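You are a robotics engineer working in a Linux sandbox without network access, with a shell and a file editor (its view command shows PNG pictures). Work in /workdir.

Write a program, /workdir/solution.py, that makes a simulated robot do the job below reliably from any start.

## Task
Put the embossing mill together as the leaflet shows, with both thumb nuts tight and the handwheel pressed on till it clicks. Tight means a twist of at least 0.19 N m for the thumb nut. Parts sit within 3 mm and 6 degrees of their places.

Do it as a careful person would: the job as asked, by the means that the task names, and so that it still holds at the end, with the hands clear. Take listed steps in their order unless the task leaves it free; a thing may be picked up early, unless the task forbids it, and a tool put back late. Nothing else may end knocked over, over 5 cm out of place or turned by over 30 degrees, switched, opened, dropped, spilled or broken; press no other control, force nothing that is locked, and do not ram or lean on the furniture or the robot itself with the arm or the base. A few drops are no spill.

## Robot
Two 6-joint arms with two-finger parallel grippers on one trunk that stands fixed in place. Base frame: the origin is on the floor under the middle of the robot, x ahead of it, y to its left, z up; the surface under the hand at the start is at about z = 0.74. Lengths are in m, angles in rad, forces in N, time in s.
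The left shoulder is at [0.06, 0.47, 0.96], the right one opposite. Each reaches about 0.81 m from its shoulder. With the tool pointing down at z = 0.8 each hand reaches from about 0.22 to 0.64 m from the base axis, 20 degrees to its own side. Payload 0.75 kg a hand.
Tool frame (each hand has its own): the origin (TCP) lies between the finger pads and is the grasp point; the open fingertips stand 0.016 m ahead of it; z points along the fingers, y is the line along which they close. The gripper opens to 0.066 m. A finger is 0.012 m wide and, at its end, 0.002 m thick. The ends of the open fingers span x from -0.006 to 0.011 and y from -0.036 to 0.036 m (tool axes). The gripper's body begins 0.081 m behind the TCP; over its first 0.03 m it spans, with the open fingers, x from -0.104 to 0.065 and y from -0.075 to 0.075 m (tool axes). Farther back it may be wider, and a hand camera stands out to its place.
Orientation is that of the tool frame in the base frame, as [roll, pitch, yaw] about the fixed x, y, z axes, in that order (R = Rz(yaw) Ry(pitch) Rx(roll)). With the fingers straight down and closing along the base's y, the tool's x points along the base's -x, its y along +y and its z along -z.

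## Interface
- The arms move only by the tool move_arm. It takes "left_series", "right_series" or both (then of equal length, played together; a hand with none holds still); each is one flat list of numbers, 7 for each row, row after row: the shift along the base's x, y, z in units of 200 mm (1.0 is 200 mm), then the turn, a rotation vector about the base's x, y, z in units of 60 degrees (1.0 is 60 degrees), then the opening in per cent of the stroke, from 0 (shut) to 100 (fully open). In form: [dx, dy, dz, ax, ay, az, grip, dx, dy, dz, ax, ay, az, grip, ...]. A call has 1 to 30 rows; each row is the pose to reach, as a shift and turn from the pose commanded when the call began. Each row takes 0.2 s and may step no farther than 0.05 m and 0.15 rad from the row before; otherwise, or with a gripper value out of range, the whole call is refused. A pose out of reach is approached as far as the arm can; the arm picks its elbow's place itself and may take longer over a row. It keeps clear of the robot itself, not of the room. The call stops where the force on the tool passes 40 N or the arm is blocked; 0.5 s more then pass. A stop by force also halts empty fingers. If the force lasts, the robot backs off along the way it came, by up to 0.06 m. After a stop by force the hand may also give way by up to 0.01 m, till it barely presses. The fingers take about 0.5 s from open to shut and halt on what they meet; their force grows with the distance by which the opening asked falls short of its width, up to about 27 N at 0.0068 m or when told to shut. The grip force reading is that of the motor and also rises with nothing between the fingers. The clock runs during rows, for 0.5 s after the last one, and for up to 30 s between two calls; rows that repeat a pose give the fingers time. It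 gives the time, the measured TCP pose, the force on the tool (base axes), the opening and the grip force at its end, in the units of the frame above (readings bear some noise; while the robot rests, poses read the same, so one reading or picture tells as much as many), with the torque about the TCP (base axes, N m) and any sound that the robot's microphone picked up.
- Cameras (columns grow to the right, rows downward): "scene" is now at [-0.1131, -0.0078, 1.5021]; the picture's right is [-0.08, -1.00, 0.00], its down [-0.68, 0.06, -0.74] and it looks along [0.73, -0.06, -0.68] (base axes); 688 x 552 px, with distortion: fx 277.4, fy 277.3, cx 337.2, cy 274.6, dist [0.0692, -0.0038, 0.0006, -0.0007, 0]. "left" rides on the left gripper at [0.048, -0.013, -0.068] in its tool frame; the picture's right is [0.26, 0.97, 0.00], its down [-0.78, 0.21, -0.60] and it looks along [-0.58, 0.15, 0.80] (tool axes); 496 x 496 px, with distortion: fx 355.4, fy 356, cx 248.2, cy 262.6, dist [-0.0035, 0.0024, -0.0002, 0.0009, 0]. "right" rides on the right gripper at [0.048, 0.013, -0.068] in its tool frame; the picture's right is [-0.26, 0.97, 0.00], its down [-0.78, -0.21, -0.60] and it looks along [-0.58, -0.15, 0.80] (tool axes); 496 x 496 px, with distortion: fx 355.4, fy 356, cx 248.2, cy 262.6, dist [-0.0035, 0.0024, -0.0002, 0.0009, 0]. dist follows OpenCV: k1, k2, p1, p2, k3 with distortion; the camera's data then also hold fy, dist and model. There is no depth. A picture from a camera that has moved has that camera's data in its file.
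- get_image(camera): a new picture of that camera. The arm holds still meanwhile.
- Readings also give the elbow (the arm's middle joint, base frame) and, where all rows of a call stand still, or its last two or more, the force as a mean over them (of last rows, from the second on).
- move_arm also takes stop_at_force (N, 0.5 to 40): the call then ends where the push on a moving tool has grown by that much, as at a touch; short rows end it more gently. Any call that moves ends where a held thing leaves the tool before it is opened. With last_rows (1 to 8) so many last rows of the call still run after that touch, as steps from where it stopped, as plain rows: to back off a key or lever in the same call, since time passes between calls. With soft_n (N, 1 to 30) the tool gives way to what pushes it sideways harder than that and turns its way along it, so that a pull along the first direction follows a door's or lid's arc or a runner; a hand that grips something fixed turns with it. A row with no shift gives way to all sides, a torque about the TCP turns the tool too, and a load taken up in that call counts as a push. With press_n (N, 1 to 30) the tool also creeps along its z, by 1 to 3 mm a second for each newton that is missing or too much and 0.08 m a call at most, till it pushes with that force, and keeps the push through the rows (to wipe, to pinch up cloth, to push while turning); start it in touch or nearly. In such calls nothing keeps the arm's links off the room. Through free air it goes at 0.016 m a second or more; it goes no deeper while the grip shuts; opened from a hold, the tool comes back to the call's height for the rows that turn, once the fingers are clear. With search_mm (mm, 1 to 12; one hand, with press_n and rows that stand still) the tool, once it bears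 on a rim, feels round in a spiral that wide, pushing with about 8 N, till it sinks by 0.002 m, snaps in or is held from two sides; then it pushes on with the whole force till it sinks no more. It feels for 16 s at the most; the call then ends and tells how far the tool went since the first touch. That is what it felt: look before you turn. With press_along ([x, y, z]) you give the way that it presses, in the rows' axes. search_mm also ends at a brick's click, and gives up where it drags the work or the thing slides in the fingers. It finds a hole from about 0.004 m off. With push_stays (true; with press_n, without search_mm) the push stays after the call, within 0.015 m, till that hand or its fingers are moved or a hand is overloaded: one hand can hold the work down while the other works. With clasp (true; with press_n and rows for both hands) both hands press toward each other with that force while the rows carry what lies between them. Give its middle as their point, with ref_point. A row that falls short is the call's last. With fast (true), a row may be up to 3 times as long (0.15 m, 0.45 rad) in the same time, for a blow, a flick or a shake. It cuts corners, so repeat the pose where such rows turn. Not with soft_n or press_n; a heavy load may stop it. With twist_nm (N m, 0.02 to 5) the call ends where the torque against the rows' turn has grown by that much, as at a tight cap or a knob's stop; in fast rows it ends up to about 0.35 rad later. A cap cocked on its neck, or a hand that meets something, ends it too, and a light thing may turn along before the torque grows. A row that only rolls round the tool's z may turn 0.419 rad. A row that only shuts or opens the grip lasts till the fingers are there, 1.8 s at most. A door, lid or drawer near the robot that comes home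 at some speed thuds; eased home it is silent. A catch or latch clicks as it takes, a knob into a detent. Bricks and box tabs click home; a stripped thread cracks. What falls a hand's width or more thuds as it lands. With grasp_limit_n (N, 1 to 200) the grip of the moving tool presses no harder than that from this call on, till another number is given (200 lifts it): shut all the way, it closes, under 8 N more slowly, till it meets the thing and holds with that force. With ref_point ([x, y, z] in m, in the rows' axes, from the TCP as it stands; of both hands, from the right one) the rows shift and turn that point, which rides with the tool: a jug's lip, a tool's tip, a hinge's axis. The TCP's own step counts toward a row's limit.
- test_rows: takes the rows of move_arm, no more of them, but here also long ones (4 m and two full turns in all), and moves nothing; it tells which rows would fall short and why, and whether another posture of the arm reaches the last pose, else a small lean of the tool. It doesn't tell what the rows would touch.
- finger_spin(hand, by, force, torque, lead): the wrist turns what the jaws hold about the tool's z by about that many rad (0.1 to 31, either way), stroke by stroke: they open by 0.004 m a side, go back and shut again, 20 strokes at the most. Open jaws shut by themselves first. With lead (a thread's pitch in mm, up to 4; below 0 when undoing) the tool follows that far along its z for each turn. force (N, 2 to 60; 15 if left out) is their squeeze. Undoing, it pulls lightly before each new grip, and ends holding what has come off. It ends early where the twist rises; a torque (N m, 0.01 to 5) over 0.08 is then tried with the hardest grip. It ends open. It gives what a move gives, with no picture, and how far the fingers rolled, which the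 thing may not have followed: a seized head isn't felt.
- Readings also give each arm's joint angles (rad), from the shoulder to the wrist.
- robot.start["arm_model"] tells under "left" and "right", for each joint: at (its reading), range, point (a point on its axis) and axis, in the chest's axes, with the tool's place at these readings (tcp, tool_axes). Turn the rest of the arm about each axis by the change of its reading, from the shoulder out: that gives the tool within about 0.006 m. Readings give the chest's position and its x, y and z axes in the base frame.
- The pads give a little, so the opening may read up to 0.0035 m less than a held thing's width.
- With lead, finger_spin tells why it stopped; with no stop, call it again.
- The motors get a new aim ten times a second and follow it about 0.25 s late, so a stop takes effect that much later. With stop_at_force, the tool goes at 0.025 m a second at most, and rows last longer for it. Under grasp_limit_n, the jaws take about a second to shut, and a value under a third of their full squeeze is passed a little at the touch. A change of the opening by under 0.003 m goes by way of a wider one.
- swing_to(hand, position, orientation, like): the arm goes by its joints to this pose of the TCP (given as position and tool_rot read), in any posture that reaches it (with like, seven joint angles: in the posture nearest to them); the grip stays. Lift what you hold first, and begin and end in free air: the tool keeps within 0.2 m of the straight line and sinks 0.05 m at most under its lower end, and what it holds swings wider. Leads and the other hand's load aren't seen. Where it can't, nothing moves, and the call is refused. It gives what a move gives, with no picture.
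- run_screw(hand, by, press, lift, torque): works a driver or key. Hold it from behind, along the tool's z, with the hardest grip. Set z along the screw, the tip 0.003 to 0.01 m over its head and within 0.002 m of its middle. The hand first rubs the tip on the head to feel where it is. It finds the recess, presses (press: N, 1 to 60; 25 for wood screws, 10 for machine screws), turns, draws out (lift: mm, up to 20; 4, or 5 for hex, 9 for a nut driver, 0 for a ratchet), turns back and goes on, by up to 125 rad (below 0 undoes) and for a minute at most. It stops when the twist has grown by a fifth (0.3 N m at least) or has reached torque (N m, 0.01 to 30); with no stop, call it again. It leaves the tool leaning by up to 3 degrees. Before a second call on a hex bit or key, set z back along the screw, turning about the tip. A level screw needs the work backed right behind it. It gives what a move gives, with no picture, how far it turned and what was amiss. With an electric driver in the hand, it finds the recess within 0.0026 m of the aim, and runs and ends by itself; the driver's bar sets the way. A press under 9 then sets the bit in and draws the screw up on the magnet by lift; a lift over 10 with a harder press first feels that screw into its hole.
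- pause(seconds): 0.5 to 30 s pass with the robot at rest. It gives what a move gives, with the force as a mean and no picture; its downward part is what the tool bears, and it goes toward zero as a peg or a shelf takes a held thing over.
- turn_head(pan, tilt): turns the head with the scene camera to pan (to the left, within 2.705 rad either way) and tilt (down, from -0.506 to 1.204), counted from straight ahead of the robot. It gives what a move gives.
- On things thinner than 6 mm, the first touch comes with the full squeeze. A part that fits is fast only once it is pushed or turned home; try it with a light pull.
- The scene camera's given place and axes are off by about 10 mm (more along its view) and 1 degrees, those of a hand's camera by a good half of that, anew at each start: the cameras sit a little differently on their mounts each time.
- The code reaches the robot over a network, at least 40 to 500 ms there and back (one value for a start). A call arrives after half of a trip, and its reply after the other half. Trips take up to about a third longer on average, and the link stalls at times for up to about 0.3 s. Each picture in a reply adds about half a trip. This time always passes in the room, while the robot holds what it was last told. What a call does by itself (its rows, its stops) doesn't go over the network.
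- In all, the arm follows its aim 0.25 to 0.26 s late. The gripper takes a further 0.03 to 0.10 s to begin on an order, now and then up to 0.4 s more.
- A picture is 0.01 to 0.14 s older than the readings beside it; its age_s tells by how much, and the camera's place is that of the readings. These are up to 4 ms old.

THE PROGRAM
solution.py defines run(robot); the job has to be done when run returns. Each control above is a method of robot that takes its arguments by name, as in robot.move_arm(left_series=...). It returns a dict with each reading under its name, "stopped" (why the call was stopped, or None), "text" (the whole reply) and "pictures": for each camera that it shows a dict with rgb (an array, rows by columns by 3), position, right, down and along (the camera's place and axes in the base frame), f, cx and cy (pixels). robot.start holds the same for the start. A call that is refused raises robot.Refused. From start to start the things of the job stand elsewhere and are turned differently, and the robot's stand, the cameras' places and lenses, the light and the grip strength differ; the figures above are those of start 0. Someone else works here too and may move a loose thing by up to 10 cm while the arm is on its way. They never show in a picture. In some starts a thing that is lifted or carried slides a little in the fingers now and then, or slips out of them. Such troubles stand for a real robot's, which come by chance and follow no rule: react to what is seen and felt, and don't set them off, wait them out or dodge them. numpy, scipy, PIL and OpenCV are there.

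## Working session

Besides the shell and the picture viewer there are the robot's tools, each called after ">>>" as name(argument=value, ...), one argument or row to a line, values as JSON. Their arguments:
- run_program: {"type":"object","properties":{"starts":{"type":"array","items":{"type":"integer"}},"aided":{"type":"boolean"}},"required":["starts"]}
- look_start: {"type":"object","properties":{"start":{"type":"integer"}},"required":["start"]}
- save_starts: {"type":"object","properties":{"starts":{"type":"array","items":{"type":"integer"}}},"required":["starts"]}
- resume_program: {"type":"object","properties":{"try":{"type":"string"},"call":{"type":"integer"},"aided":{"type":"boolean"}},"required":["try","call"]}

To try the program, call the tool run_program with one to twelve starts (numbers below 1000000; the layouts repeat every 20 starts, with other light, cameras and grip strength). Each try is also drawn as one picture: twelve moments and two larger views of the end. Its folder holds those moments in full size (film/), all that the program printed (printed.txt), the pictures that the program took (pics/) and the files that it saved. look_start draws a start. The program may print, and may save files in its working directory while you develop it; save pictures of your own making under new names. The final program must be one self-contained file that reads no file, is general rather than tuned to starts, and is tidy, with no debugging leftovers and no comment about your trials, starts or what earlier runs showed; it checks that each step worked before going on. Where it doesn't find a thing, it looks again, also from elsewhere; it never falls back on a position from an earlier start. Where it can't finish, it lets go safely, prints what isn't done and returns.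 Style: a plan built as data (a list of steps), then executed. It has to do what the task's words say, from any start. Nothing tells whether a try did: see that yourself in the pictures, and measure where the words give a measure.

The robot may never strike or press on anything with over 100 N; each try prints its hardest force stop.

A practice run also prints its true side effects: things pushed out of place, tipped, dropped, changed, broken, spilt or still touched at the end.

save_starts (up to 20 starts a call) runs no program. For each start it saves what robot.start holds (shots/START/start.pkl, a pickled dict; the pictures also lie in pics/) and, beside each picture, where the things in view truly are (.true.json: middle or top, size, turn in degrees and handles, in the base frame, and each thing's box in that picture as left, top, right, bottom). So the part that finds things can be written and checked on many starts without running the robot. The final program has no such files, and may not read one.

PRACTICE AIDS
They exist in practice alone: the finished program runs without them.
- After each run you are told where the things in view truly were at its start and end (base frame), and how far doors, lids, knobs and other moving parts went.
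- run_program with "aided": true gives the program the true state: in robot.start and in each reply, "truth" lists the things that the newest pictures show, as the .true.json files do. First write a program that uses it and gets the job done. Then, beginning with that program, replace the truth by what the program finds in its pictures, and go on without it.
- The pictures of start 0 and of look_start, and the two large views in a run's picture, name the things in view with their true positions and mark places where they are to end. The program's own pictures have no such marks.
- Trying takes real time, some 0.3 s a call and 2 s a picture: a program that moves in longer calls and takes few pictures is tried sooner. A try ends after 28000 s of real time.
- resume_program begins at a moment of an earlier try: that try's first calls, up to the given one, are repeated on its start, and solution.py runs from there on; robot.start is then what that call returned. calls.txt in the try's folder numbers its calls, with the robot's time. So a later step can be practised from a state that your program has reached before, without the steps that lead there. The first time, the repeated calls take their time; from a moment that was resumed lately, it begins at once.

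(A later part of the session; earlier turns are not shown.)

```bash
cd /workdir; sed -n 420,520p src/i_skills.py; cat src/j_plan.py
```

```text
    for _ in range(14):
        insertion.push(3.5, 0.3, 0.5)
        if arm.clicks > clicks:
            break
    else:
        arm.move(insertion.tool(0), free=False)
        for _ in range(5):
            insertion.push(-3, 0)
            if insertion.offset > 4:
                insertion.left_at = insertion.offset
                raise Trouble('the handwheel has not clicked')
    insertion.left_at = 0.0
    insertion.release(8)


# -- the frame

def towed(T, hitch, middle):
    """The poses through which the frame slides when it is pulled by a point of its own till its middle is there."""
    path = [T]
    for _ in range(4):
        step = (middle + path[-1][:3, :3] @ hitch - apply(T, hitch)) * [1, 1, 0] / 20
        path = [T]
        for _ in range(20):
            lever = path[-1][:3, :3] @ hitch * [1, 1, 0]
            swing = np.degrees(np.cross(lever, step)[2] / (FRICTION_RADIUS ** 2 + lever @ lever))
            path.append(shift(*step) @ path[-1] @ about(hitch, EZ, swing))
    return path


def towing(bench, middle):
    """The grip on a pillar that brings the frame there best turned, with the pads facing the pull; and its path."""
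    start, ways = bench.frame.pose, []
    pull = unit(apply(inv(start), middle))
    for hitch in [np.array([sx * PILLAR[0], sy * PILLAR[1], 39]) for sx in SIGNS for sy in SIGNS]:
        path = towed(start, hitch, middle)
        grips = [(grip(hitch, side * apply(turn(EZ, askew), pull), lean, 5), 16.0, (askew / 20) ** 2 + abs(lean) / 20)
                 for askew in (0, -15, 15, -30, 30, -45, 45) for side in SIGNS for lean in range(-45, 46, 15)]
        sites = [Site(T, [Thing(kind, T @ seat) for kind, seat in [(FRAME, SAME)] + bench.seats] + bench.loose, play=4)
                 for T in (path[0], path[-1])]
        choice = choose(bench.arms, FRAME, sites, grips)
        if choice:
            ways.append((choice.cost + abs(wrapped(heading(path[-1]) - heading(WORKPLACE))) / 2, choice, path))
    if not ways:
        raise Trouble('the mill frame is out of reach')
    return min(ways, key=lambda way: way[0])[1:]


def tow(bench, middle):
    """Slides the frame over the table by one of its pillars."""
    choice, path = towing(bench, middle)
    arm = choice.arm
    bench.use(arm)
    arm.open()
    arm.travel(path[0] @ choice.grip @ shift(z=-85))
    for distance in (35, 20):
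        seen = bench.see_frame(arm, arm.picture())
        arm.move(seen @ choice.grip @ shift(z=-distance), stride=10)
        arm.open(choice.width + 9 + (distance > 20) * 20)
    arm.settle(seen @ choice.grip @ shift(z=-20), 0.9, arm.tool[:3, 2], tries=3)
    arm.move(seen @ choice.grip, stride=5)
    arm.shut()
    hold, lag = inv(path[0]) @ arm.tool, np.zeros(3)
    for i in (8, 14, 18, 20, 20, 20):
        if abs(arm.width - choice.width) > 4 or np.linalg.norm(lag) > 55:
            break
        aim = shift(*lag) @ path[i] @ hold
        arm.move(aim, stride=9, free=False)
        lag = (aim - arm.tool)[:3, 3] * [1, 1, 0]
        bench.frame.pose = levelled(arm.tool @ inv(hold))
        if np.linalg.norm((path[-1] @ hold - arm.tool)[:2, 3]) < 6:
            break
    let_go(arm, 4, -arm.tool[:3, 2], 45)
    arm.open()
    bench.search_frame()


def prepare(bench, step):
    for arm in bench.arms:
        if arm.white is None:
            bench.calibrate_camera(arm)
    bench.search_frame()
    bench.measure_frame((0, 75, -75))
    bench.survey(list(bench.due), BESIDE)
    if missing := [kind.name for kind in bench.due if bench.lacks(kind)]:
        raise Trouble('not to be seen: ' + ', '.join(missing))


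def bring_frame(bench, step):
    """Tows the frame straight out from between the boards, and then sideways to the workplace."""
    for attempt in range(6):
        off = (WORKPLACE - bench.frame.pose)[:3, 3]
        if np.abs(off).max() < 12 + 2 * attempt:
            return bench.measure_frame((0, 80))
        tow(bench, WORKPLACE[:3, 3] - off * EY * (off[0] < -50))
    raise Trouble('the mill frame does not come to the workplace')


# ---------------------------------------------------------------- the plan

@dataclass
class Step:
    title: str
    actions: tuple
    kind: Kind = None
    seat: np.ndarray = None     # the part's pose in the frame
    contacts: tuple = ()        # (distance from the seat where the part meets a guide, how well it has to be in line)
    way: np.ndarray = field(default_factory=lambda: EZ)


SET_IN = (put_in, check_seat)
SCREW_ON = (start_nut, change_hands, run_nut_down, tighten_nut, check_seat)
PRESS_ON = (slide_on, press_home, check_seat)
SIDES = {'far from the handwheel': -HOUSING, 'by the handwheel': HOUSING}
PLAN = [
    Step('find the frame and the parts', (prepare,)),
    Step('slide the frame within reach of both hands', (bring_frame,)),
    Step('rubber roller', SET_IN, RUBBER_ROLLER, shift(z=40), ((61, 1.5), (8, 0.7))),
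    *[Step(f'bearing {side}', SET_IN, BEARING, shift(x, 0, 45), ((51, 0.7),)) for side, x in SIDES.items()],
    Step('brass roller', SET_IN, BRASS_ROLLER, shift(z=72), ((29, 1.5), (7, 0.7))),
    *[Step(f'pressure block {side}', SET_IN, BLOCK, shift(x, 0, 72), ((24, 0.7),)) for side, x in SIDES.items()],
    *[Step(f'clamp bar {side}', SET_IN, BAR, shift(x, 0, POST_TOP), ((20, 0.6),)) for side, x in SIDES.items()],
    *[Step(f'thumb nut {side}', SCREW_ON, NUT, shift(x, POST, 104), ((13, 0.6),)) for side, x in SIDES.items()],
    *[Step(f'feed table {side}', SET_IN, FEED_TABLE, shift(0, y, 48), ((6, 0.7),))
      for side, y in (('by the studs', PILLAR[1]), ('by the dowels', -PILLAR[1]))],
    Step('handwheel', PRESS_ON, WHEEL, shift(68, 0, 72), ((16, 0.7),), EX),
]
ATTEMPTS = 8


def clear(bench, arm):
    """Gets a hand into free air, and notes whether it still holds its part."""
    if arm.held and arm.width < arm.gripped - 4:
        bench.hints.insert(0, arm.tool[:2, 3])
        arm.held = None
    if not arm.held and arm.opening == 0:
        arm.open(arm.width + 8)
    arm.anchor()
    if not arm.held:
        arm.open()


def recover(bench, afresh):
    """Frees the arms and looks at the frame again; to begin afresh, a held part is put down and looked at anew."""
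    for arm in list(bench.busy):
        arm.mishaps.append(arm.tool)
        clear(bench, arm)
        if afresh and (thing := arm.held):
            put_aside(bench, arm)
            bench.forget([thing])
    if bench.frame:
        bench.search_frame()


def carry_out(bench, step):
    """Goes through a step's actions; one that fails is tried anew."""
    done = 0
    for attempt in range(ATTEMPTS):
        try:
            if attempt:
                recover(bench, afresh=attempt % 2 == 0)
            while done < len(step.actions):
                step.actions[done](bench, step)
                done += 1
            return True
        except Exception as trouble:
            print(f'{step.title}: {trouble}')
            done *= not isinstance(trouble, Lost)
    return False


def withdraw(bench):
    """Sets down what a hand still holds, and takes both hands out of the way."""
    for arm in list(bench.busy):
        for _ in range(2):
            try:
                clear(bench, arm)
                if arm.held:
                    put_aside(bench, arm)
                bench.rest(arm)
                break
            except Exception as trouble:
                print(f'withdrawing the {arm.side} hand: {trouble}')


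def run(robot):
    bench, steps = Bench(robot, [step.kind for step in PLAN if step.kind]), list(PLAN)
    while steps and carry_out(bench, steps[0]):
        steps.pop(0)
    withdraw(bench)
    print('Not done: ' + '; '.join(step.title for step in steps) if steps else 'The mill is put together.')
```

```bash
cd /workdir; cat src/f_arm.py; cat src/a_geometry.py
```

```text
# ---------------------------------------------------------------- the arms

SHOULDERS = {'left': np.array([60.0, 470.0, 960.0]), 'right': np.array([60.0, -470.0, 960.0])}
UPPER_ARM, FOREARM, HAND = np.array([59.6, 0.0, 300.0]), 300.0, 199.8
LOWER = np.array([-2.9, -1.7, 0.5, -2.2, 0.3, -2.97])       # the joint ranges that are used
UPPER = np.array([2.9, 1.18, 3.0, 2.2, 2.13, 2.97])
MOUNTS = {'left': pose((47.7, -12.4, -68.2), rotation((-0.5439, -0.4185, 1.264))),
          'right': pose((47.6, 12.7, -67.1), rotation((-0.4483, -0.5822, 1.7591)))}
DOWN = turn(EY, 180)
STROKE = 66.0
SKY = TABLE + 140       # above this height the hands travel freely


class Trouble(Exception):
    """Something did not go as meant, and has to be tried anew."""


class Lost(Trouble):
    """A part is not where it was put, so that its step has to begin again."""


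def about_y(a):
    return np.array([[np.cos(a), 0, np.sin(a)], [0, 1, 0], [-np.sin(a), 0, np.cos(a)]])


def about_z(a):
    return np.array([[np.cos(a), -np.sin(a), 0], [np.sin(a), np.cos(a), 0], [0, 0, 1]])


def forward(side, q):
    upper = about_z(q[0]) @ about_y(q[1])
    fore = upper @ about_y(q[2])
    axes = fore @ about_z(q[3]) @ about_y(q[4]) @ about_z(q[5])
    return pose(SHOULDERS[side] + upper @ UPPER_ARM + FOREARM * fore[:, 2] + HAND * axes[:, 2], axes)


def inverse(side, T):
    wrist = T[:3, 3] - HAND * T[:3, 2] - SHOULDERS[side]
    upper, crook = np.linalg.norm(UPPER_ARM), np.arctan2(UPPER_ARM[0], UPPER_ARM[2])
    bend = np.arccos(np.clip((wrist @ wrist - upper ** 2 - FOREARM ** 2) / (2 * upper * FOREARM), -1, 1))
    pan = np.arctan2(wrist[1], wrist[0])
    lift = (np.arctan2(np.hypot(*wrist[:2]), wrist[2])
            - np.arctan2(FOREARM * np.sin(bend), upper + FOREARM * np.cos(bend)))
    M = (about_z(pan) @ about_y(lift + bend)).T @ T[:3, :3]
    return np.array([pan, lift - crook, bend + crook, np.arctan2(M[1, 2], M[0, 2]),
                     np.arccos(np.clip(M[2, 2], -1, 1)), np.arctan2(M[2, 1], -M[2, 0])])


def jacobian(side, q):
    T = forward(side, q)
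    return np.array([difference(forward(side, q + 1e-5 * e), T) for e in np.eye(6)]).T * 1e5


class Arm:
    """One arm.  Joint angles are as read; the true ones differ by the offsets.

    A joint comes to rest sag beyond its command, and trails it by up to its friction band.
    """

    BAND = np.array([2, 14, 4.5, 2.5, 2.5, 3]) * 1e-3

    def __init__(self, robot, side):
        self.robot, self.side = robot, side
        self.offsets, self.mount, self.white = np.zeros(6), MOUNTS[side], None
        self.sag, self.slack = np.array([0, 0.02, 0.01, 0, 0, 0]), np.zeros(6)
        self.opening = self.gripped = STROKE    # the opening asked for, and the one at which the fingers last shut
        self.held, self.hold = None, None       # the thing in the hand, and its pose in the tool frame
        self.mishaps = []                       # the tool's poses at which something went wrong
        self.clicks = 0                         # how often something was heard to click home
        self.read(robot.start)
        self.command, self.adrift = self.joints - self.sag, True

    def read(self, reply):
        sign = -1 if self.side == 'left' else 1
        q = np.array(reply[self.side + '_joint angles'])[[0, 1, 3, 4, 5, 6]] * [sign, 1, 1, sign, 1, sign]
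        J = jacobian(self.side, q)[:3]
        miss = np.array(reply[self.side + '_position']) * 1000 - forward(self.side, q)[:3, 3]
        self.joints = q + J.T @ np.linalg.solve(J @ J.T + 1e4 * np.eye(3), miss)
        self.width = reply[self.side + '_grip_width'] * 1000
        self.force = np.array(reply[self.side + '_contact_force'])
        self.reply = reply

    def at(self, q):
        return forward(self.side, q + self.offsets)

    @property
    def tool(self):
        return self.at(self.joints)

    def solve(self, T):
        return inverse(self.side, T) - self.offsets

    def strain(self, T):
        """What a pose costs: nothing in mid range, and infinitely much out of reach."""
        q = self.solve(T)
        margin = np.minimum(q - LOWER, UPPER - q)
        if margin.min() < 0 or q[2] + self.offsets[2] < LOWER[2]:
            return np.inf
        return float((np.maximum(0, 1 - margin / [0.3, 0.2, 0.45, 1.5, 0.5, 0.4]) ** 2).sum() * 4)

    def misgiving(self, T):
        """What it costs that a pose is much like one that has led to trouble."""
        return sum(8 * np.exp(-np.sum((difference(T, U) / np.repeat((8, 0.3), 3)) ** 2)) for U in self.mishaps)

    def picture(self):
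        data = self.robot.get_image(camera=self.side)['pictures'][self.side]
        fingers = [(finger_shape(round(self.width, 1), 0.8), self.tool)]
        return Picture(data, self.tool @ self.mount, fingers, self.white)

    # -- moving

    def rows(self, commands):
        start = forward(self.side, self.command)
        twists = [difference(forward(self.side, q), start) for q in commands]
        return [float(v) for t in twists for v in (*t[:3] / 200, *t[3:] / np.radians(60), 100 * self.opening / STROKE)]

    def answered(self, reply, command):
        self.read(reply)
        self.command = command
        self.clicks += any(word in line for line in reply['text'].splitlines() if line.startswith('heard')
                           for word in ('snap', 'click'))
        if reply['stopped']:
            self.command, self.slack, self.adrift = self.joints - self.sag, np.zeros(6), True
            raise Trouble(f'the {self.side} arm was stopped: {reply["stopped"]}')

    def send(self, commands, **options):
        jump = difference(forward(self.side, commands[0]), forward(self.side, self.command))
        count = 1 + int(max(np.linalg.norm(jump[:3]) / 35, np.linalg.norm(jump[3:]) / 0.11))
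        commands = [self.command + (commands[0] - self.command) * i / count for i in range(1, count)] + commands
        for first in range(0, len(commands), 24):
            some = commands[first:first + 24]
            self.answered(self.robot.move_arm(**{self.side + '_series': self.rows(some)}, **options), some[-1])

    def commands(self, path, stride):
        """Commands that lead through the joint path, in steps that make up for sag and friction."""
        q, commands = self.joints, []
        for target in path:
            turned = np.abs(target - q) @ [1, 1, 1, 1, 1, 1]
            between = [self.at(q + t * (target - q)) for t in np.linspace(0, 1, 2 + int(turned / 0.3))]
            steps = np.array([difference(A, B) for A, B in zip(between[1:], between)])
            count = int(np.ceil(len(steps) * max(np.linalg.norm(steps[:, :3], axis=1).max() / stride,
                                                 np.linalg.norm(steps[:, 3:], axis=1).max() / 0.09, 1e-3)))
            for i in range(1, count + 1):
                self.slack = np.clip(self.slack + 14 * (target - q) / count, -0.9 * self.BAND, 0.9 * self.BAND)
                commands.append(q + (target - q) * i / count - self.sag + self.slack)
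            q = target
        return commands

    def follow(self, path, stride=28.0, free=True):
        """Runs through a joint path.  In free air the outcome also corrects the sag."""
        before = path[-2] if len(path) > 1 else self.joints
        commands = self.commands(path, stride)
        self.send(commands + commands[-1:] * (1 + (len(commands) > 4)))
        if free and (self.force[2] > 14 or np.linalg.norm(self.force) > 21):
            raise Trouble(f'the {self.side} hand bears on something')
        if free and self.force[2] < 6:
            moved, lead = self.joints - before, self.command - self.joints
            sliding = moved * np.sign(path[-1] - before) > 0.002 + self.BAND / 2
            self.slack = np.where(sliding, np.sign(moved) * self.BAND, np.clip(lead + self.sag, -self.BAND, self.BAND))
            self.sag = self.slack - lead

    def line(self, T, start=None):
        """The joint path of a straight move."""
        start = self.tool if start is None else start
        twist = difference(T, start)
        count = 1 + int(np.linalg.norm(twist[:3]) / 15)
        path = [self.solve(nudged(start, twist * i / count)) for i in range(1, count + 1)]
        if any(q[2] + self.offsets[2] < 0.3 or (q < LOWER - 0.2).any() or (q > UPPER + 0.07).any() for q in path):
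            raise Trouble(f'the {self.side} arm cannot reach that far')
        return path

    def move(self, T, stride=20.0, free=True):
        self.follow(self.line(T), stride, free)

    def lowest(self, T, width=STROKE):
        points = [apply(T, np.concatenate(hand_shape(round(width)).corners))]
        if self.held:
            points.append(apply(T @ self.hold, self.held.kind.corners))
        return np.concatenate(points)[:, 2].min()

    def raised(self, T):
        """The pose lifted to travelling height, and drawn toward the shoulder if reach calls for it."""
        T = shift(z=max(0, SKY - self.lowest(T))) @ T
        inward = unit((SHOULDERS[self.side] - T[:3, 3]) * [1, 1, 0])
        for _ in range(30):
            if self.solve(T)[2] + min(self.offsets[2], 0) >= LOWER[2]:
                break
            T = shift(*5 * inward) @ T
        return T

    def travel(self, T):
        """Goes to a pose by way of the free air above the bench."""
        if self.adrift:
            self.anchor()
        self.follow([self.solve(U) for U in (self.raised(self.tool), self.raised(T), T)])

    def anchor(self):
        """Rises into free air and sets the robot's commanded pose outright, so that rows count from a known one."""
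        self.follow([self.solve(self.raised(shift(z=10) @ self.tool))], free=False)
        command = self.joints - self.sag
        T = forward(self.side, command)
        self.answered(self.robot.swing_to(hand=self.side, position=(T[:3, 3] / 1000).tolist(),
                                          orientation=Rotation.from_matrix(T[:3, :3]).as_euler('xyz').tolist()), command)
        self.slack, self.adrift = np.zeros(6), False

    def settle(self, T, tolerance=0.4, loose=EZ, tries=5):
        """Brings the tool to a near pose in small steps; along the loose direction it may be farther off."""
        weight = np.zeros((6, 6))
        weight[:3, :3], weight[3:, 3:] = np.eye(3) - 0.72 * np.outer(loose, loose), 35 * np.eye(3)
        for _ in range(tries):
            miss = weight @ difference(T, self.tool)
            if np.linalg.norm(miss) < tolerance:
                break
            if np.linalg.norm(miss) > 2.5:
                self.move(T, stride=8.0)
                continue
            J = weight @ jacobian(self.side, self.joints + self.offsets)
            step = np.linalg.solve(J.T @ J + np.diag((1800 * self.BAND) ** 2 * 10), J.T @ miss)
            self.follow([self.joints + step * (np.abs(step) > 0.0003)])

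    def push(self, vector):
        """Shifts the command, whether the tool can follow or not."""
        self.send([inverse(self.side, shift(*vector) @ forward(self.side, self.command))])

    def creep(self, T, tolerance):
        """Shifts the command step by step, till the tool has come to a near place."""
        for _ in range(8):
            miss = (T - self.tool)[:3, 3]
            if np.linalg.norm(miss) > tolerance:
                self.push(0.7 * miss / max(1, np.linalg.norm(miss) / 3))

    def roll(self, angle):
        """Turns the hand about the line between its pads, till the last joint stands at that angle."""
        start, change = forward(self.side, self.command), angle - self.command[5]
        count = 1 + int(abs(change) / 0.4)
        rows = [float(v) for i in [*range(1, count + 1), count]
                for v in (0, 0, 0, *start[:3, 2] * change * i / count / np.radians(60), 100 * self.opening / STROKE)]
        reply = self.robot.move_arm(**{self.side + '_series': rows}, ref_point=(PAD * start[:3, 0] / 1000).tolist())
        self.answered(reply, inverse(self.side, start @ about(PAD * EX, EZ, np.degrees(change))))

    @property
    def twist(self):
        """The torque with which the tool turns things about its axis, in N m."""
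        return -np.array(self.reply[self.side + '_wrist_torque']) @ self.tool[:3, 2]

    def relax(self):
        """Stops pushing: commands the place where the arm is."""
        self.slack = np.zeros(6)
        count = 2 + int(np.abs(self.joints - self.sag - self.command).max() / 0.02)
        self.send([self.command + t * (self.joints - self.sag - self.command) for t in np.linspace(0, 1, count)[1:]])

    def open(self, width=STROKE):
        self.opening = min(width, STROKE)
        self.send([self.command])

    def shut(self, limit=200):
        self.opening = 0.0
        self.send([self.command], grasp_limit_n=limit)
        self.gripped = self.width


"""Puts the embossing mill together with two arms and their hand cameras.

All lengths are in mm, poses are 4x4 matrices.  Parts are found by fitting small
solid models to the edges in the pictures; every move near a part is steered by
such a fit.
"""
from collections import Counter
from dataclasses import dataclass, field, replace
from functools import cache, cached_property
from itertools import combinations

import cv2
import numpy as np
from scipy.optimize import least_squares
from scipy.spatial.transform import Rotation

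# ---------------------------------------------------------------- geometry

EX, EY, EZ = np.eye(3)


def unit(v):
    v = np.asarray(v, float)
    return v / (np.linalg.norm(v, axis=-1, keepdims=True) + 1e-12)


def rotation(vector):
    return Rotation.from_rotvec(vector).as_matrix()


def rotvec(matrix):
    return Rotation.from_matrix(matrix[:3, :3]).as_rotvec()


def pose(position=(0, 0, 0), axes=np.eye(3)):
    T = np.eye(4)
    T[:3, :3], T[:3, 3] = axes, position
    return T


def shift(x=0.0, y=0.0, z=0.0):
    return pose((x, y, z))


def turn(axis, degrees):
    return pose(axes=rotation(np.radians(degrees) * np.asarray(axis, float)))


def inv(T):
    return pose(-T[:3, :3].T @ T[:3, 3], T[:3, :3].T)


def apply(T, points):
    return np.asarray(points, float) @ T[:3, :3].T + T[:3, 3]


def nudged(T, twist):
    """T shifted by twist[:3] and turned about its own origin by twist[3:]."""
    return pose(T[:3, 3] + twist[:3], rotation(twist[3:]) @ T[:3, :3])


def difference(A, B):
    """The twist that takes B to A."""
    return np.r_[A[:3, 3] - B[:3, 3], rotvec(A[:3, :3] @ B[:3, :3].T)]


def angle(a, b):
    return float(np.degrees(np.arccos(np.clip(unit(a) @ unit(b), -1, 1))))


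def heading(T):
    return float(np.degrees(np.arctan2(T[1, 0], T[0, 0])))


def wrapped(degrees, period=360.0):
    return (degrees + period / 2) % period - period / 2


def spread(mm, degrees, axes=np.eye(3)):
    """Covariance of a twist, from standard deviations along and about the given axes."""
    sd = np.r_[np.broadcast_to(mm, 3), np.radians(np.broadcast_to(degrees, 3))]
    B = np.kron(np.eye(2), axes[:3, :3]) * sd
    return B @ B.T


def carried(cov, origin, point):
    """Covariance of a twist about origin, as a twist about another point."""
    A = np.eye(6)
    A[:3, 3:] = np.cross(np.eye(3), np.asarray(point) - origin).T
    return A @ cov @ A.T
```

```bash
cd /workdir; cat src/c_models.py; cat debug.py; cat mk.py
```

```text
# ---------------------------------------------------------------- the mill and the hand

GREEN, STEEL, BRONZE, BLACK, BRASS, WHITE, RED, FINGER, GUARD = range(1, 10)
SIGNS = (-1, 1)
TABLE = 740.0           # height of the work surface
HOUSING, POST, POST_TOP, STUD_TOP = 55.0, 22.0, 96.0, 116.0     # x of the housings, y of studs and dowels
PILLAR = (17.0, 50.0)
PAD = 3.4               # the middle of the finger pads, along the tool's x


def frame_shape():
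    """The frame: x runs along the rollers to the handwheel's side, the studs stand at +y."""
    s = Shape(2.5)
    s.box((-74.3, 74.3), (-85.1, 85.1), (2.8, 13.9), GREEN)
    for sx in SIGNS:
        x = sx * HOUSING
        xs = (x - 6.95, x + 6.95)
        s.box(xs, (-32, 32), (13.9, 35), GREEN)
        for sy in SIGNS:
            s.box(xs, (sy * 5.4, sy * 32), (35, 45), GREEN)
            s.box(xs, (sy * 10.4, sy * 32), (45, 93), GREEN)
            s.box(xs, (sy * 10.4, sy * 32), (93, POST_TOP), GREEN, top=(xs, (sy * 12.3, sy * 32)))
            pillar = np.array([sx * PILLAR[0], sy * PILLAR[1], 0])
            s.lathe(pillar, EZ, [(13.9, 8.1), (48, 8.1)], GREEN)
            s.lathe(pillar, EZ, [(48, 2.9), (52, 2.9), (54, 1.6)], STEEL)
        s.lathe(np.array([x, -POST, 0]), EZ, [(POST_TOP, 2.9), (102.5, 2.9), (105, 1.6)], STEEL)
        s.lathe(np.array([x, POST, 0]), EZ, [(POST_TOP, 2.9), (115, 2.9), (STUD_TOP, 2.2)], STEEL)
    return s.done()


def slider_shape(height, stuff):
    """The four flanges with which a bearing or a block rides on its housing."""
    s = Shape()
    for sx in SIGNS:
        for sy in SIGNS:
            xs, ys = (sx * 7.35, sx * 10.25), (sy * 7.6, sy * 14.95)
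            s.box(xs, ys, (3, height), stuff)
            s.box((sx * 9, sx * 10.25), ys, (0, 3), stuff, top=(xs, ys))
    return s


def bearing_shape():
    s, xs = slider_shape(27, BRONZE), (-7.35, 7.35)
    s.box(xs, (-9.95, 9.95), (0, 22), BRONZE)
    for sy in SIGNS:
        s.box(xs, (sy * 5.3, sy * 9.95), (22, 25), BRONZE)
        s.box(xs, (sy * 5.3, sy * 9.95), (25, 27), BRONZE, top=(xs, (sy * 7, sy * 9.95)))
    return s.done()


def block_shape():
    s, xs = slider_shape(23.2, BLACK), (-7.35, 7.35)
    s.box(xs, (-9.95, 9.95), (5.3, 23.2), BLACK)
    for sy in SIGNS:
        s.box(xs, (sy * 5.3, sy * 9.95), (1, 5.3), BLACK)
    return s.done()


def plate_shape(x, y, corner, holes, radius, stuff, bevel=0.0):
    s, faces = Shape(), []
    for z, less in ((0, 0), (8, bevel)):
        a, b = x - less, y - less
        half = [(a, b - corner), (a - corner, b), (corner - a, b), (-a, b - corner)]
        faces.append([(sign * u, sign * v, z) for sign in SIGNS for u, v in half])
        for hole in holes:
            s.circle((*hole, z), EZ, radius + less, mark=True)
    s.loft(*faces, stuff)
    return s.done()


def nut_shape():
    s = Shape(1.2)
    s.lathe(np.zeros(3), EZ, [(0, 7), (4, 7), (4, 12.1), (15, 12.1)], BRASS)
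    for z in (0, 15):
        s.circle((0, 0, z), EZ, 3.2, mark=True)
    return s.done()


def roller_shape(stuff, long_end):
    s = Shape(1.5)
    s.lathe(np.zeros(3), EX, [(-42.5, 15.93), (42.5, 15.93)], stuff)
    collar, short = [(42.5, 7), (46, 7), (47, 6), (47, 5)], [(63.4, 5), (64, 4.4)]
    s.lathe(np.zeros(3), -EX, collar + short, STEEL)
    s.lathe(np.zeros(3), EX, collar + ([(68, 5), (68, 4), (81.2, 4), (84, 2.5)] if long_end else short), STEEL)
    return s.done()


def wheel_shape():
    """The handwheel: its hub's face is at x = 0."""
    s = Shape()
    s.lathe(np.zeros(3), EX, [(0, 9.55), (5.2, 9.55), (5.2, 25.85), (21.4, 25.85)], RED)
    s.circle((0, 0, 0), EX, 4.1, mark=True)
    return s.done()


@cache
def finger_shape(width, margin=0.0):
    """Both fingers at an opening, in the tool frame; with a margin they only serve to mask the view."""
    s = Shape(1.5)
    for side in SIGNS:
        def section(z, x0, x1, y0, y1):
            ys = side * (width / 2 + y0 - margin), side * (width / 2 + y1 + margin)
            return np.array([(x0 - margin, ys[0], z), (x1 + margin, ys[0], z),
                             (x1 + margin, ys[1], z), (x0 - margin, ys[1], z)])
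        tip, waist = section(16 + margin, -1.6, 8.4, 0.15, 1.85), section(-35, -19.5, 18.7, 4.95, 23.75)
        knuckle, root = section(-45, -23, 26, 5.5, 26), section(-81, -23, 20, 8, 27)
        s.loft(tip, waist, GUARD if margin else FINGER, edges=False)
        s.loft(waist, knuckle, GUARD, edges=False)
        s.loft(knuckle, root, GUARD, edges=False)
        for i in range(4):
            s.line(tip[i - 1], tip[i])
            s.line(tip[i], tip[i] + 0.85 * (waist[i] - tip[i]))
    return s.done()


@cache
def hand_shape(width):
    """The whole hand, for keeping it clear of things."""
    s, fingers = Shape(4.0), finger_shape(width)
    for corners in fingers.corners:
        s.loft(corners[:4], corners[4:], GUARD)
    s.box((-26, 26), (-75, 75), (-112, -81), GUARD)
    s.box((-60, 30), (-40, 40), (-200, -108), GUARD)
    s.box((-104, -56), (-23, 23), (-140, -86), GUARD)
    s.box((26, 65), (-25, 25), (-90, -65), GUARD)
    return s.done()


@dataclass(eq=False)
class Kind:
    """A kind of part.  Its origin is at the middle of its foot, or on its axis."""
    name: str
    shape: Shape
    stuff: int
    twins: list                 # turns that leave the part looking and working the same
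    rests: list                 # the ways in which it can lie on a level surface, the handiest first
    grips: list = ()            # (tool pose in the part's frame, opening when shut on it, cost)
    turning: list = ()          # further grips, for turning a part over that has fallen
    steady: float = 18.0        # let go at this tilt, it still tips back into its rest
    axis: np.ndarray = None     # the axis of a round part
    holes: np.ndarray = None    # the line from one hole of a plate to the other
    flip: np.ndarray = None     # a turn that leaves the part looking much the same, though it is not

    def __post_init__(self):
        self.corners = np.concatenate(self.shape.corners)
        self.body = [c for c, stuff in zip(self.shape.corners, self.shape.stuff) if stuff == self.stuff]
        body = np.concatenate(self.body)
        self.middle = (body.min(0) + body.max(0)) / 2

    @cached_property
    def lying(self):
        """All the ways in which it can lie, at every twelve degrees."""
        ways = []
        for T in (turn(EZ, yaw) @ rest for rest in self.rests for yaw in range(0, 360, 12)):
            if all(self.apart(T, U) > 2 for U in ways):
                ways.append(T)
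        return ways

    def apart(self, T, U):
        """By how many degrees two poses differ."""
        return np.degrees(np.linalg.norm(rotvec(inv(self.nearest(T, U)) @ U)))

    def foot(self, T):
        return apply(T, self.corners)[:, 2].min()

    def nearest(self, T, wanted):
        """Of the poses that mean the same as T, the one that is turned most like wanted."""
        best = max((T @ twin for twin in self.twins), key=lambda U: np.trace(U[:3, :3].T @ wanted[:3, :3]))
        if self.axis is not None:
            best = best @ turn(self.axis, np.degrees(rotvec(inv(best) @ wanted) @ self.axis))
        return best


def grip(point, closing, lean=0.0, depth=0.0):
    """The tool coming from above, with a point of the part between the fingertips, depth behind their ends."""
    down = pose(axes=np.array([np.cross(closing, -EZ), closing, -EZ]).T)
    return shift(*point) @ down @ turn(EY, lean) @ shift(-PAD, 0, depth - 16)


def about(point, axis, degrees):
    return shift(*point) @ turn(axis, degrees) @ shift(*-np.array(point))


SAME = np.eye(4)
HALF_TURN = [SAME, turn(EZ, 180)]
SPINS = range(0, 360, 10)
ON_ANY_FACE = [SAME, turn(EX, 90), turn(EY, 90), turn(EX, 180)]
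LEANS = (0, -10, 10, -20, 20, -30, 30)
SLANTS = (35, 45, 55, 70, 90, 110, 125, 135, 145)


def slider_grips(z):
    return [(grip((0, y, z), EX, lean), 20.2, abs(lean) / 10 + (y > 0)) for y in (-11.3, 11.3) for lean in LEANS]


def slider_turning(height):
    return [(grip(side * point + (height / 2 + 4 * np.cos(np.radians(lean))) * EZ, closing, side * lean), width, 3)
            for point, closing, width in ((-9 * EY, EX, 20.2), (5.5 * EX, EY, 29.6))
            for side in SIGNS for lean in (0, 20, *SLANTS, 160, 180)]


def nut_turning():
    return [(grip((0, 0, 9), EX, side * lean, 3 * np.sin(np.radians(lean))), 23.5, 3)
            for side in SIGNS for lean in SLANTS]


def roller_grips():
    return [(grip((x, 0, 0), side * EY, lean, 4), 30.8, abs(lean) / 15 + abs(x) / 3)
            for x in (0, -8, 8) for side in SIGNS for lean in (0, -10, 10, -15, 15, -30, 30)]


FRAME = Kind('mill frame', frame_shape(), GREEN, [SAME], [SAME])
RUBBER_ROLLER = Kind('rubber roller', roller_shape(BLACK, False), BLACK,
                     [turn(EX, a) @ half for a in SPINS for half in HALF_TURN], [SAME], roller_grips(), axis=EX)
BRASS_ROLLER = Kind('brass roller', roller_shape(BRASS, True), BRASS,
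                    [turn(EX, a) for a in SPINS], [SAME], roller_grips(), axis=EX, flip=turn(EZ, 180))
BEARING = Kind('bronze bearing', bearing_shape(), BRONZE, HALF_TURN, ON_ANY_FACE, slider_grips(18),
               slider_turning(27), flip=about((0, 0, 13.5), EX, 180))
BLOCK = Kind('pressure block', block_shape(), BLACK, HALF_TURN, ON_ANY_FACE, slider_grips(16),
             slider_turning(23.2), flip=about((0, 0, 11.6), EX, 180))
BAR = Kind('clamp bar', plate_shape(7.9, 32, 2, [(0, -POST), (0, POST)], 3.25, STEEL, 0.3), STEEL,
           HALF_TURN, [SAME, turn(EY, 25)],
           [(grip((0, y, 2.5), side * EX, lean), 15.5, abs(lean) / 10 + abs(y - 11) / 2)
            for y in (11, 2, 20) for side in SIGNS for lean in LEANS],
           [(grip((0, 0, 5), EX, lean), 15.5, 5) for lean in (*LEANS, 40, -40)], holes=2 * POST * EY)
NUT = Kind('thumb nut', nut_shape(), BRASS, [turn(EZ, a) for a in SPINS], [turn(EY, a) for a in (0, 90, 180, 38)],
           [(grip((0, 0, 5), EX, lean), 23.5, abs(lean) / 10) for lean in (0, -10, 10, -20, 20, -30, 30, -40, 40)],
           nut_turning(), axis=EZ, flip=about((0, 0, 9.5), EX, 180))
FEED_TABLE = Kind('feed table', plate_shape(29, 28, 1.6, [(-PILLAR[0], 0), (PILLAR[0], 0)], 3.1, WHITE), WHITE,
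                  HALF_TURN, [SAME], [(grip((0, y, 2.5), EX, lean), 57.7, abs(lean) / 10 + abs(y))
                                      for y in (0, -5, 5) for lean in range(-25, 26, 5)],
                  [(grip((0, 0, 4), closing, lean), width, 5) for closing, width in ((EX, 57.7), (EY, 55.7))
                   for lean in (*LEANS, 40, -40)], holes=2 * PILLAR[0] * EX)
WHEEL = Kind('handwheel', wheel_shape(), RED, [turn(EX, a) for a in SPINS], [turn(EY, a) for a in (0, 90, -90, -72)],
             [(grip((13.3, 0, 0), -EY, lean, 7), 50.3, abs(lean) / 15) for lean in LEANS],
             [(grip((13.3, 0, 0), side * EY, way * lean, 2.5), 50.3, 3)
              for side in SIGNS for way in SIGNS for lean in (40, 45, 60, 75, 90)],
             steady=8, axis=EX, flip=about((13.3, 0, 0), EZ, 180))




# ======== development appendix
import pickle, time, traceback, base64, zlib
np.set_printoptions(precision=2, suppress=True, linewidth=200)
KINDS = [FRAME, RUBBER_ROLLER, BRASS_ROLLER, BEARING, BLOCK, BAR, NUT, FEED_TABLE, WHEEL]
DBG = dict(log=[], calls=0, pics=[], fits=[], states={}, t0=time.time())
import builtins
_log = open('log.txt', 'w')
def print(*a):
    builtins.print(*a, file=_log, flush=True)
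    e = __import__('sys').exc_info()[1]
    if e and not isinstance(e, Trouble) and not str(a[0]).startswith(('Trace', ' ')): builtins.print(traceback.format_exc()[-500:])
    if not str(a[0]).startswith((' ', '===')): builtins.print(' '.join(map(str, a))[:150] if not str(a[0]).startswith('Trace') else a[0], f'[c{DBG["calls"]}]')
def _name(shape): return next((k.name for k in KINDS if k.shape is shape), 'fingers' if FINGER in shape.stuff else 'mill frame')
def _deg(t): return t * np.r_[1, 1, 1, [57.3] * 3]
class Spy:
    def __init__(s, r): s._r = r; s.start = r.start; s.Refused = r.Refused
    def __getattr__(s, name):
        def f(**kw):
            out = getattr(s._r, name)(**kw); DBG['calls'] += 1
            extra = [l for l in out['text'].split('\n') if not l.startswith(('t:', 'left_', 'right_', 'chest', 'head', 'left j', 'right j'))]
            extra = [l for l in extra if not l.startswith('stop')]
            if name != 'get_image' and (extra or out.get('stopped')): print('   reply', name, extra, out.get('stopped'))
            return out
        return f
_picture = Arm.picture
def picture(self):
    p = _picture(self); p.number = len(DBG['pics'])
    DBG['pics'].append(dict(side=self.side, camera=p.camera, tool=self.tool, width=self.width, white=self.white, call=DBG['calls'], joints=self.joints,
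        data=dict(f=p.focal[0], fy=p.focal[1], cx=p.centre[0], cy=p.centre[1], dist=p.dist), png=cv2.imencode('.png', p.rgb)[1]))
    print(f'  P{p.number} {self.side} call {DBG["calls"]} tool {self.tool[:3,3]} w {self.width:.1f}')
    return p
Arm.picture = picture
_fit = fit
def fit(picture, shape, prior, cov, others=(), keep=5):
    f = _fit(picture, shape, prior, cov, others, keep)
    DBG['fits'].append(dict(pic=picture.number, name=_name(shape), prior=prior, cov=cov, others=[(_name(s), T) for s, T in others], pose=f.pose, score=f.score))
    if traceback.extract_stack()[-2].name not in ('find', 'right_way_round', 'fit_all'):
        print(f'    fit {_name(shape)} {f.score:.2f} e{f.evidence:.0f} d{_deg(difference(f.pose, prior))} sd{_deg(np.sqrt(np.diag(f.cov)))}')
    return f
_follow = Arm.follow
def follow(self, path, stride=28.0, free=True):
    _follow(self, path, stride, free)
    print(f'      mv{"" if free else " contact"} {self.side[0]} c{DBG["calls"]} err {_deg(difference(self.tool, self.at(path[-1])))} F {self.reply[self.side + "_contact_force"]} w {self.width:.1f}')
Arm.follow = follow
def wrap(cls, name, after):
    old = getattr(cls, name)
    def f(self, *a, **k):
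        r = old(self, *a, **k); after(self, *a); return r
    setattr(cls, name, f)
wrap(Insertion, 'look', lambda s: print(f'   => along {s.offset:.2f} ({s.misfit[0].max():.1f}) aside {s.misfit[1]:.2f} off {_deg(difference(inv(s.frame) @ s.arm.tool @ s.arm.hold, s.seat))}'))
wrap(Arm, 'answered', lambda s, *a: DBG['log'].append((DBG['calls'], s.side, s.joints, s.command, s.reply[s.side + '_contact_force'], s.reply[s.side + '_wrist_torque'], s.held and s.held.kind.name)))
wrap(Arm, 'push', lambda s, v: print(f'      push {v} c{DBG["calls"]} tool {s.tool[:3,3]} F {s.reply[s.side + "_contact_force"]}'))
wrap(Insertion, 'push', lambda s, *a: print(f'      push    at {(inv(s.frame @ s.step.seat) @ s.arm.tool @ s.arm.hold)[:3,3]}'))
_feel = Insertion.feel_in
def feel_in(s, *a):
    c = DBG['calls']; r = _feel(s, *a); print(f'   feel_in {a} {r} in {DBG["calls"] - c} steps, F {s.arm.force}'); return r
Insertion.feel_in = feel_in
wrap(Bench, 'adjust', lambda s: print('   offsets', s.arms[0].offsets * 1000, s.arms[1].offsets * 1000, s.stands[-1]))
_survey, _examine = Bench.survey, Bench.examine
def survey(s, kinds, *a):
    c = DBG['calls']; _survey(s, kinds, *a)
    if DBG['calls'] > c: print('   loose', DBG['calls'] - c, 'calls', [(t.kind.name, *np.round(t.middle).astype(int).tolist(), round(heading(t.pose))) for t in s.loose if t.kind in kinds])
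def examine(s, t):
    r = _examine(s, t); print(f'   examine {t.kind.name} {r} at {t.middle} up {t.pose[2, :3]}'); return r
Bench.survey, Bench.examine = survey, examine
_fit_all = fit_all
def fit_all(*a):
    f = _fit_all(*a); print(f'   fit_all {f.score:.2f}'); return f
wrap(Bench, 'calibrate_camera', lambda s, arm: print('   mount', _deg(difference(arm.mount, MOUNTS[arm.side])), arm.white))
wrap(Arm, 'shut', lambda s, *a: print('   shut', s.width, s.reply[s.side + '_grasp_force']))
wrap(Arm, 'roll', lambda s, *a: print(f'      roll c{DBG["calls"]} q6 {s.joints[5]:.3f} twist {s.twist:.2f} F {s.reply[s.side + "_contact_force"]} w {s.width:.1f} t {s.reply["t"]}'))
_inspect = Insertion.inspect
def inspect(s):
    r = _inspect(s); print(f'   inspect {s.left_at:.1f} ({r:.1f}) score {DBG["fits"][-1]["score"]:.2f} frame {s.frame[:2,3]} {heading(s.frame):.1f}'); return r
Insertion.inspect = inspect
_pick = pick
def pick(bench, thing, choice):
    print(f' pick {thing.kind.name} at {thing.middle} by {choice.arm.side} cost {choice.cost:.1f} grip {choice.grip[:3,3]} leans {[round(angle(T[:3,2],-EZ)) for T in choice.tools]}')
    return _pick(bench, thing, choice)
def _state(b):
    arms = [{k: v for k, v in a.__dict__.items() if k not in ('robot', 'reply', 'held', 'force')} for a in b.arms]
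    rest = {k: v for k, v in b.__dict__.items() if k not in ('robot', 'arms', 'busy', 'frame', 'loose', 'seats', 'sightings', 'built', 'insertion', 'due')}
    return dict(arms=arms, busy=[b.arms.index(a) for a in b.busy], frame=b.frame and b.frame.pose, loose=[(KINDS.index(t.kind), t.pose) for t in b.loose],
                seats=[(KINDS.index(k), T) for k, T in b.seats], sightings=[(b.arms.index(s[0]),) + s[1:] for s in b.sightings], rest=rest)
_run, _init = run, Bench.__init__
def run(robot):
    todo, saved = RESUME
    def init(b, r, parts):
        _init(b, r, parts)
        if saved:
            s = pickle.loads(zlib.decompress(base64.b64decode(saved))); DBG['calls'] = s['calls']
            for a, d in zip(b.arms, s['arms']): a.__dict__.update(d)
            b.busy = [b.arms[i] for i in s['busy']]; b.frame = Thing(FRAME, s['frame']); b.loose = [Thing(KINDS[k], T) for k, T in s['loose']]
            [b.add(KINDS[k], T) for k, T in s['seats']]; b.sightings = [(b.arms[x[0]],) + x[1:] for x in s['sightings']]; b.__dict__.update(s['rest'])
    Bench.__init__ = init
    globals()['ATTEMPTS'] = ATTEMPTS if len(todo) > 6 else 2
    old = carry_out
    def wrapped_step(b, step):
        i = next(k for k, s in enumerate(PLAN) if s is step)
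        if i not in DBG['states']: DBG['states'][i] = pickle.loads(pickle.dumps(dict(_state(b), calls=DBG['calls'])))
        if i not in todo: return True
        print(f'=== step {i} {step.title}: call {DBG["calls"]}, t {b.arms[0].reply["t"]}, {time.time() - DBG["t0"]:.0f} s real, {time.process_time():.0f} s cpu')
        ok = old(b, step)
        if ok: DBG['states'][i + 1] = pickle.loads(pickle.dumps(dict(_state(b), calls=DBG['calls'])))
        return ok
    globals()['carry_out'] = wrapped_step
    try:
        _run(Spy(robot))
    except Exception:
        print('Trace' + traceback.format_exc()[-900:])
    pickle.dump(DBG, open('dbg.pkl', 'wb'))
    print(f'END {DBG["calls"]} calls, {len(DBG["pics"])} pictures, {time.time() - DBG["t0"]:.0f} s real, {time.process_time():.0f} s cpu')
# usage: mk.py final | mk.py [steps like 0-9,12] [run first] [exp.py]
import sys,glob,pickle,zlib,base64
src=''.join(open(f).read() for f in sorted(glob.glob('/workdir/src/*.py')))
a=sys.argv[1:]
if a[:1]!=['final']:
    exp=a.pop() if a and a[-1].endswith('.py') else None
    todo=[i for r in (a[0] if a else '0-99').split(',') for i in range(int(r.split('-')[0]),int(r.split('-')[-1])+1)]; saved=None
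    if len(a)>1:
        d=glob.glob(f'/workdir/runs/{a[1]}*')[0]; s=pickle.load(open(d+'/dbg.pkl','rb'))['states'][int(a[2])]
        saved=base64.b64encode(zlib.compress(pickle.dumps(s))).decode(); print('resume',d,'call',s['calls'])
    if exp: src+=open('/workdir/'+exp).read()+f'\nPLAN[{todo[-1]}].actions=(experiment,)\n'
    src+=open('/workdir/debug.py').read()+f'\nRESUME={(todo,saved)!r}\n'
compile(src,'s','exec'); open('/workdir/solution.py','w').write(src)
```

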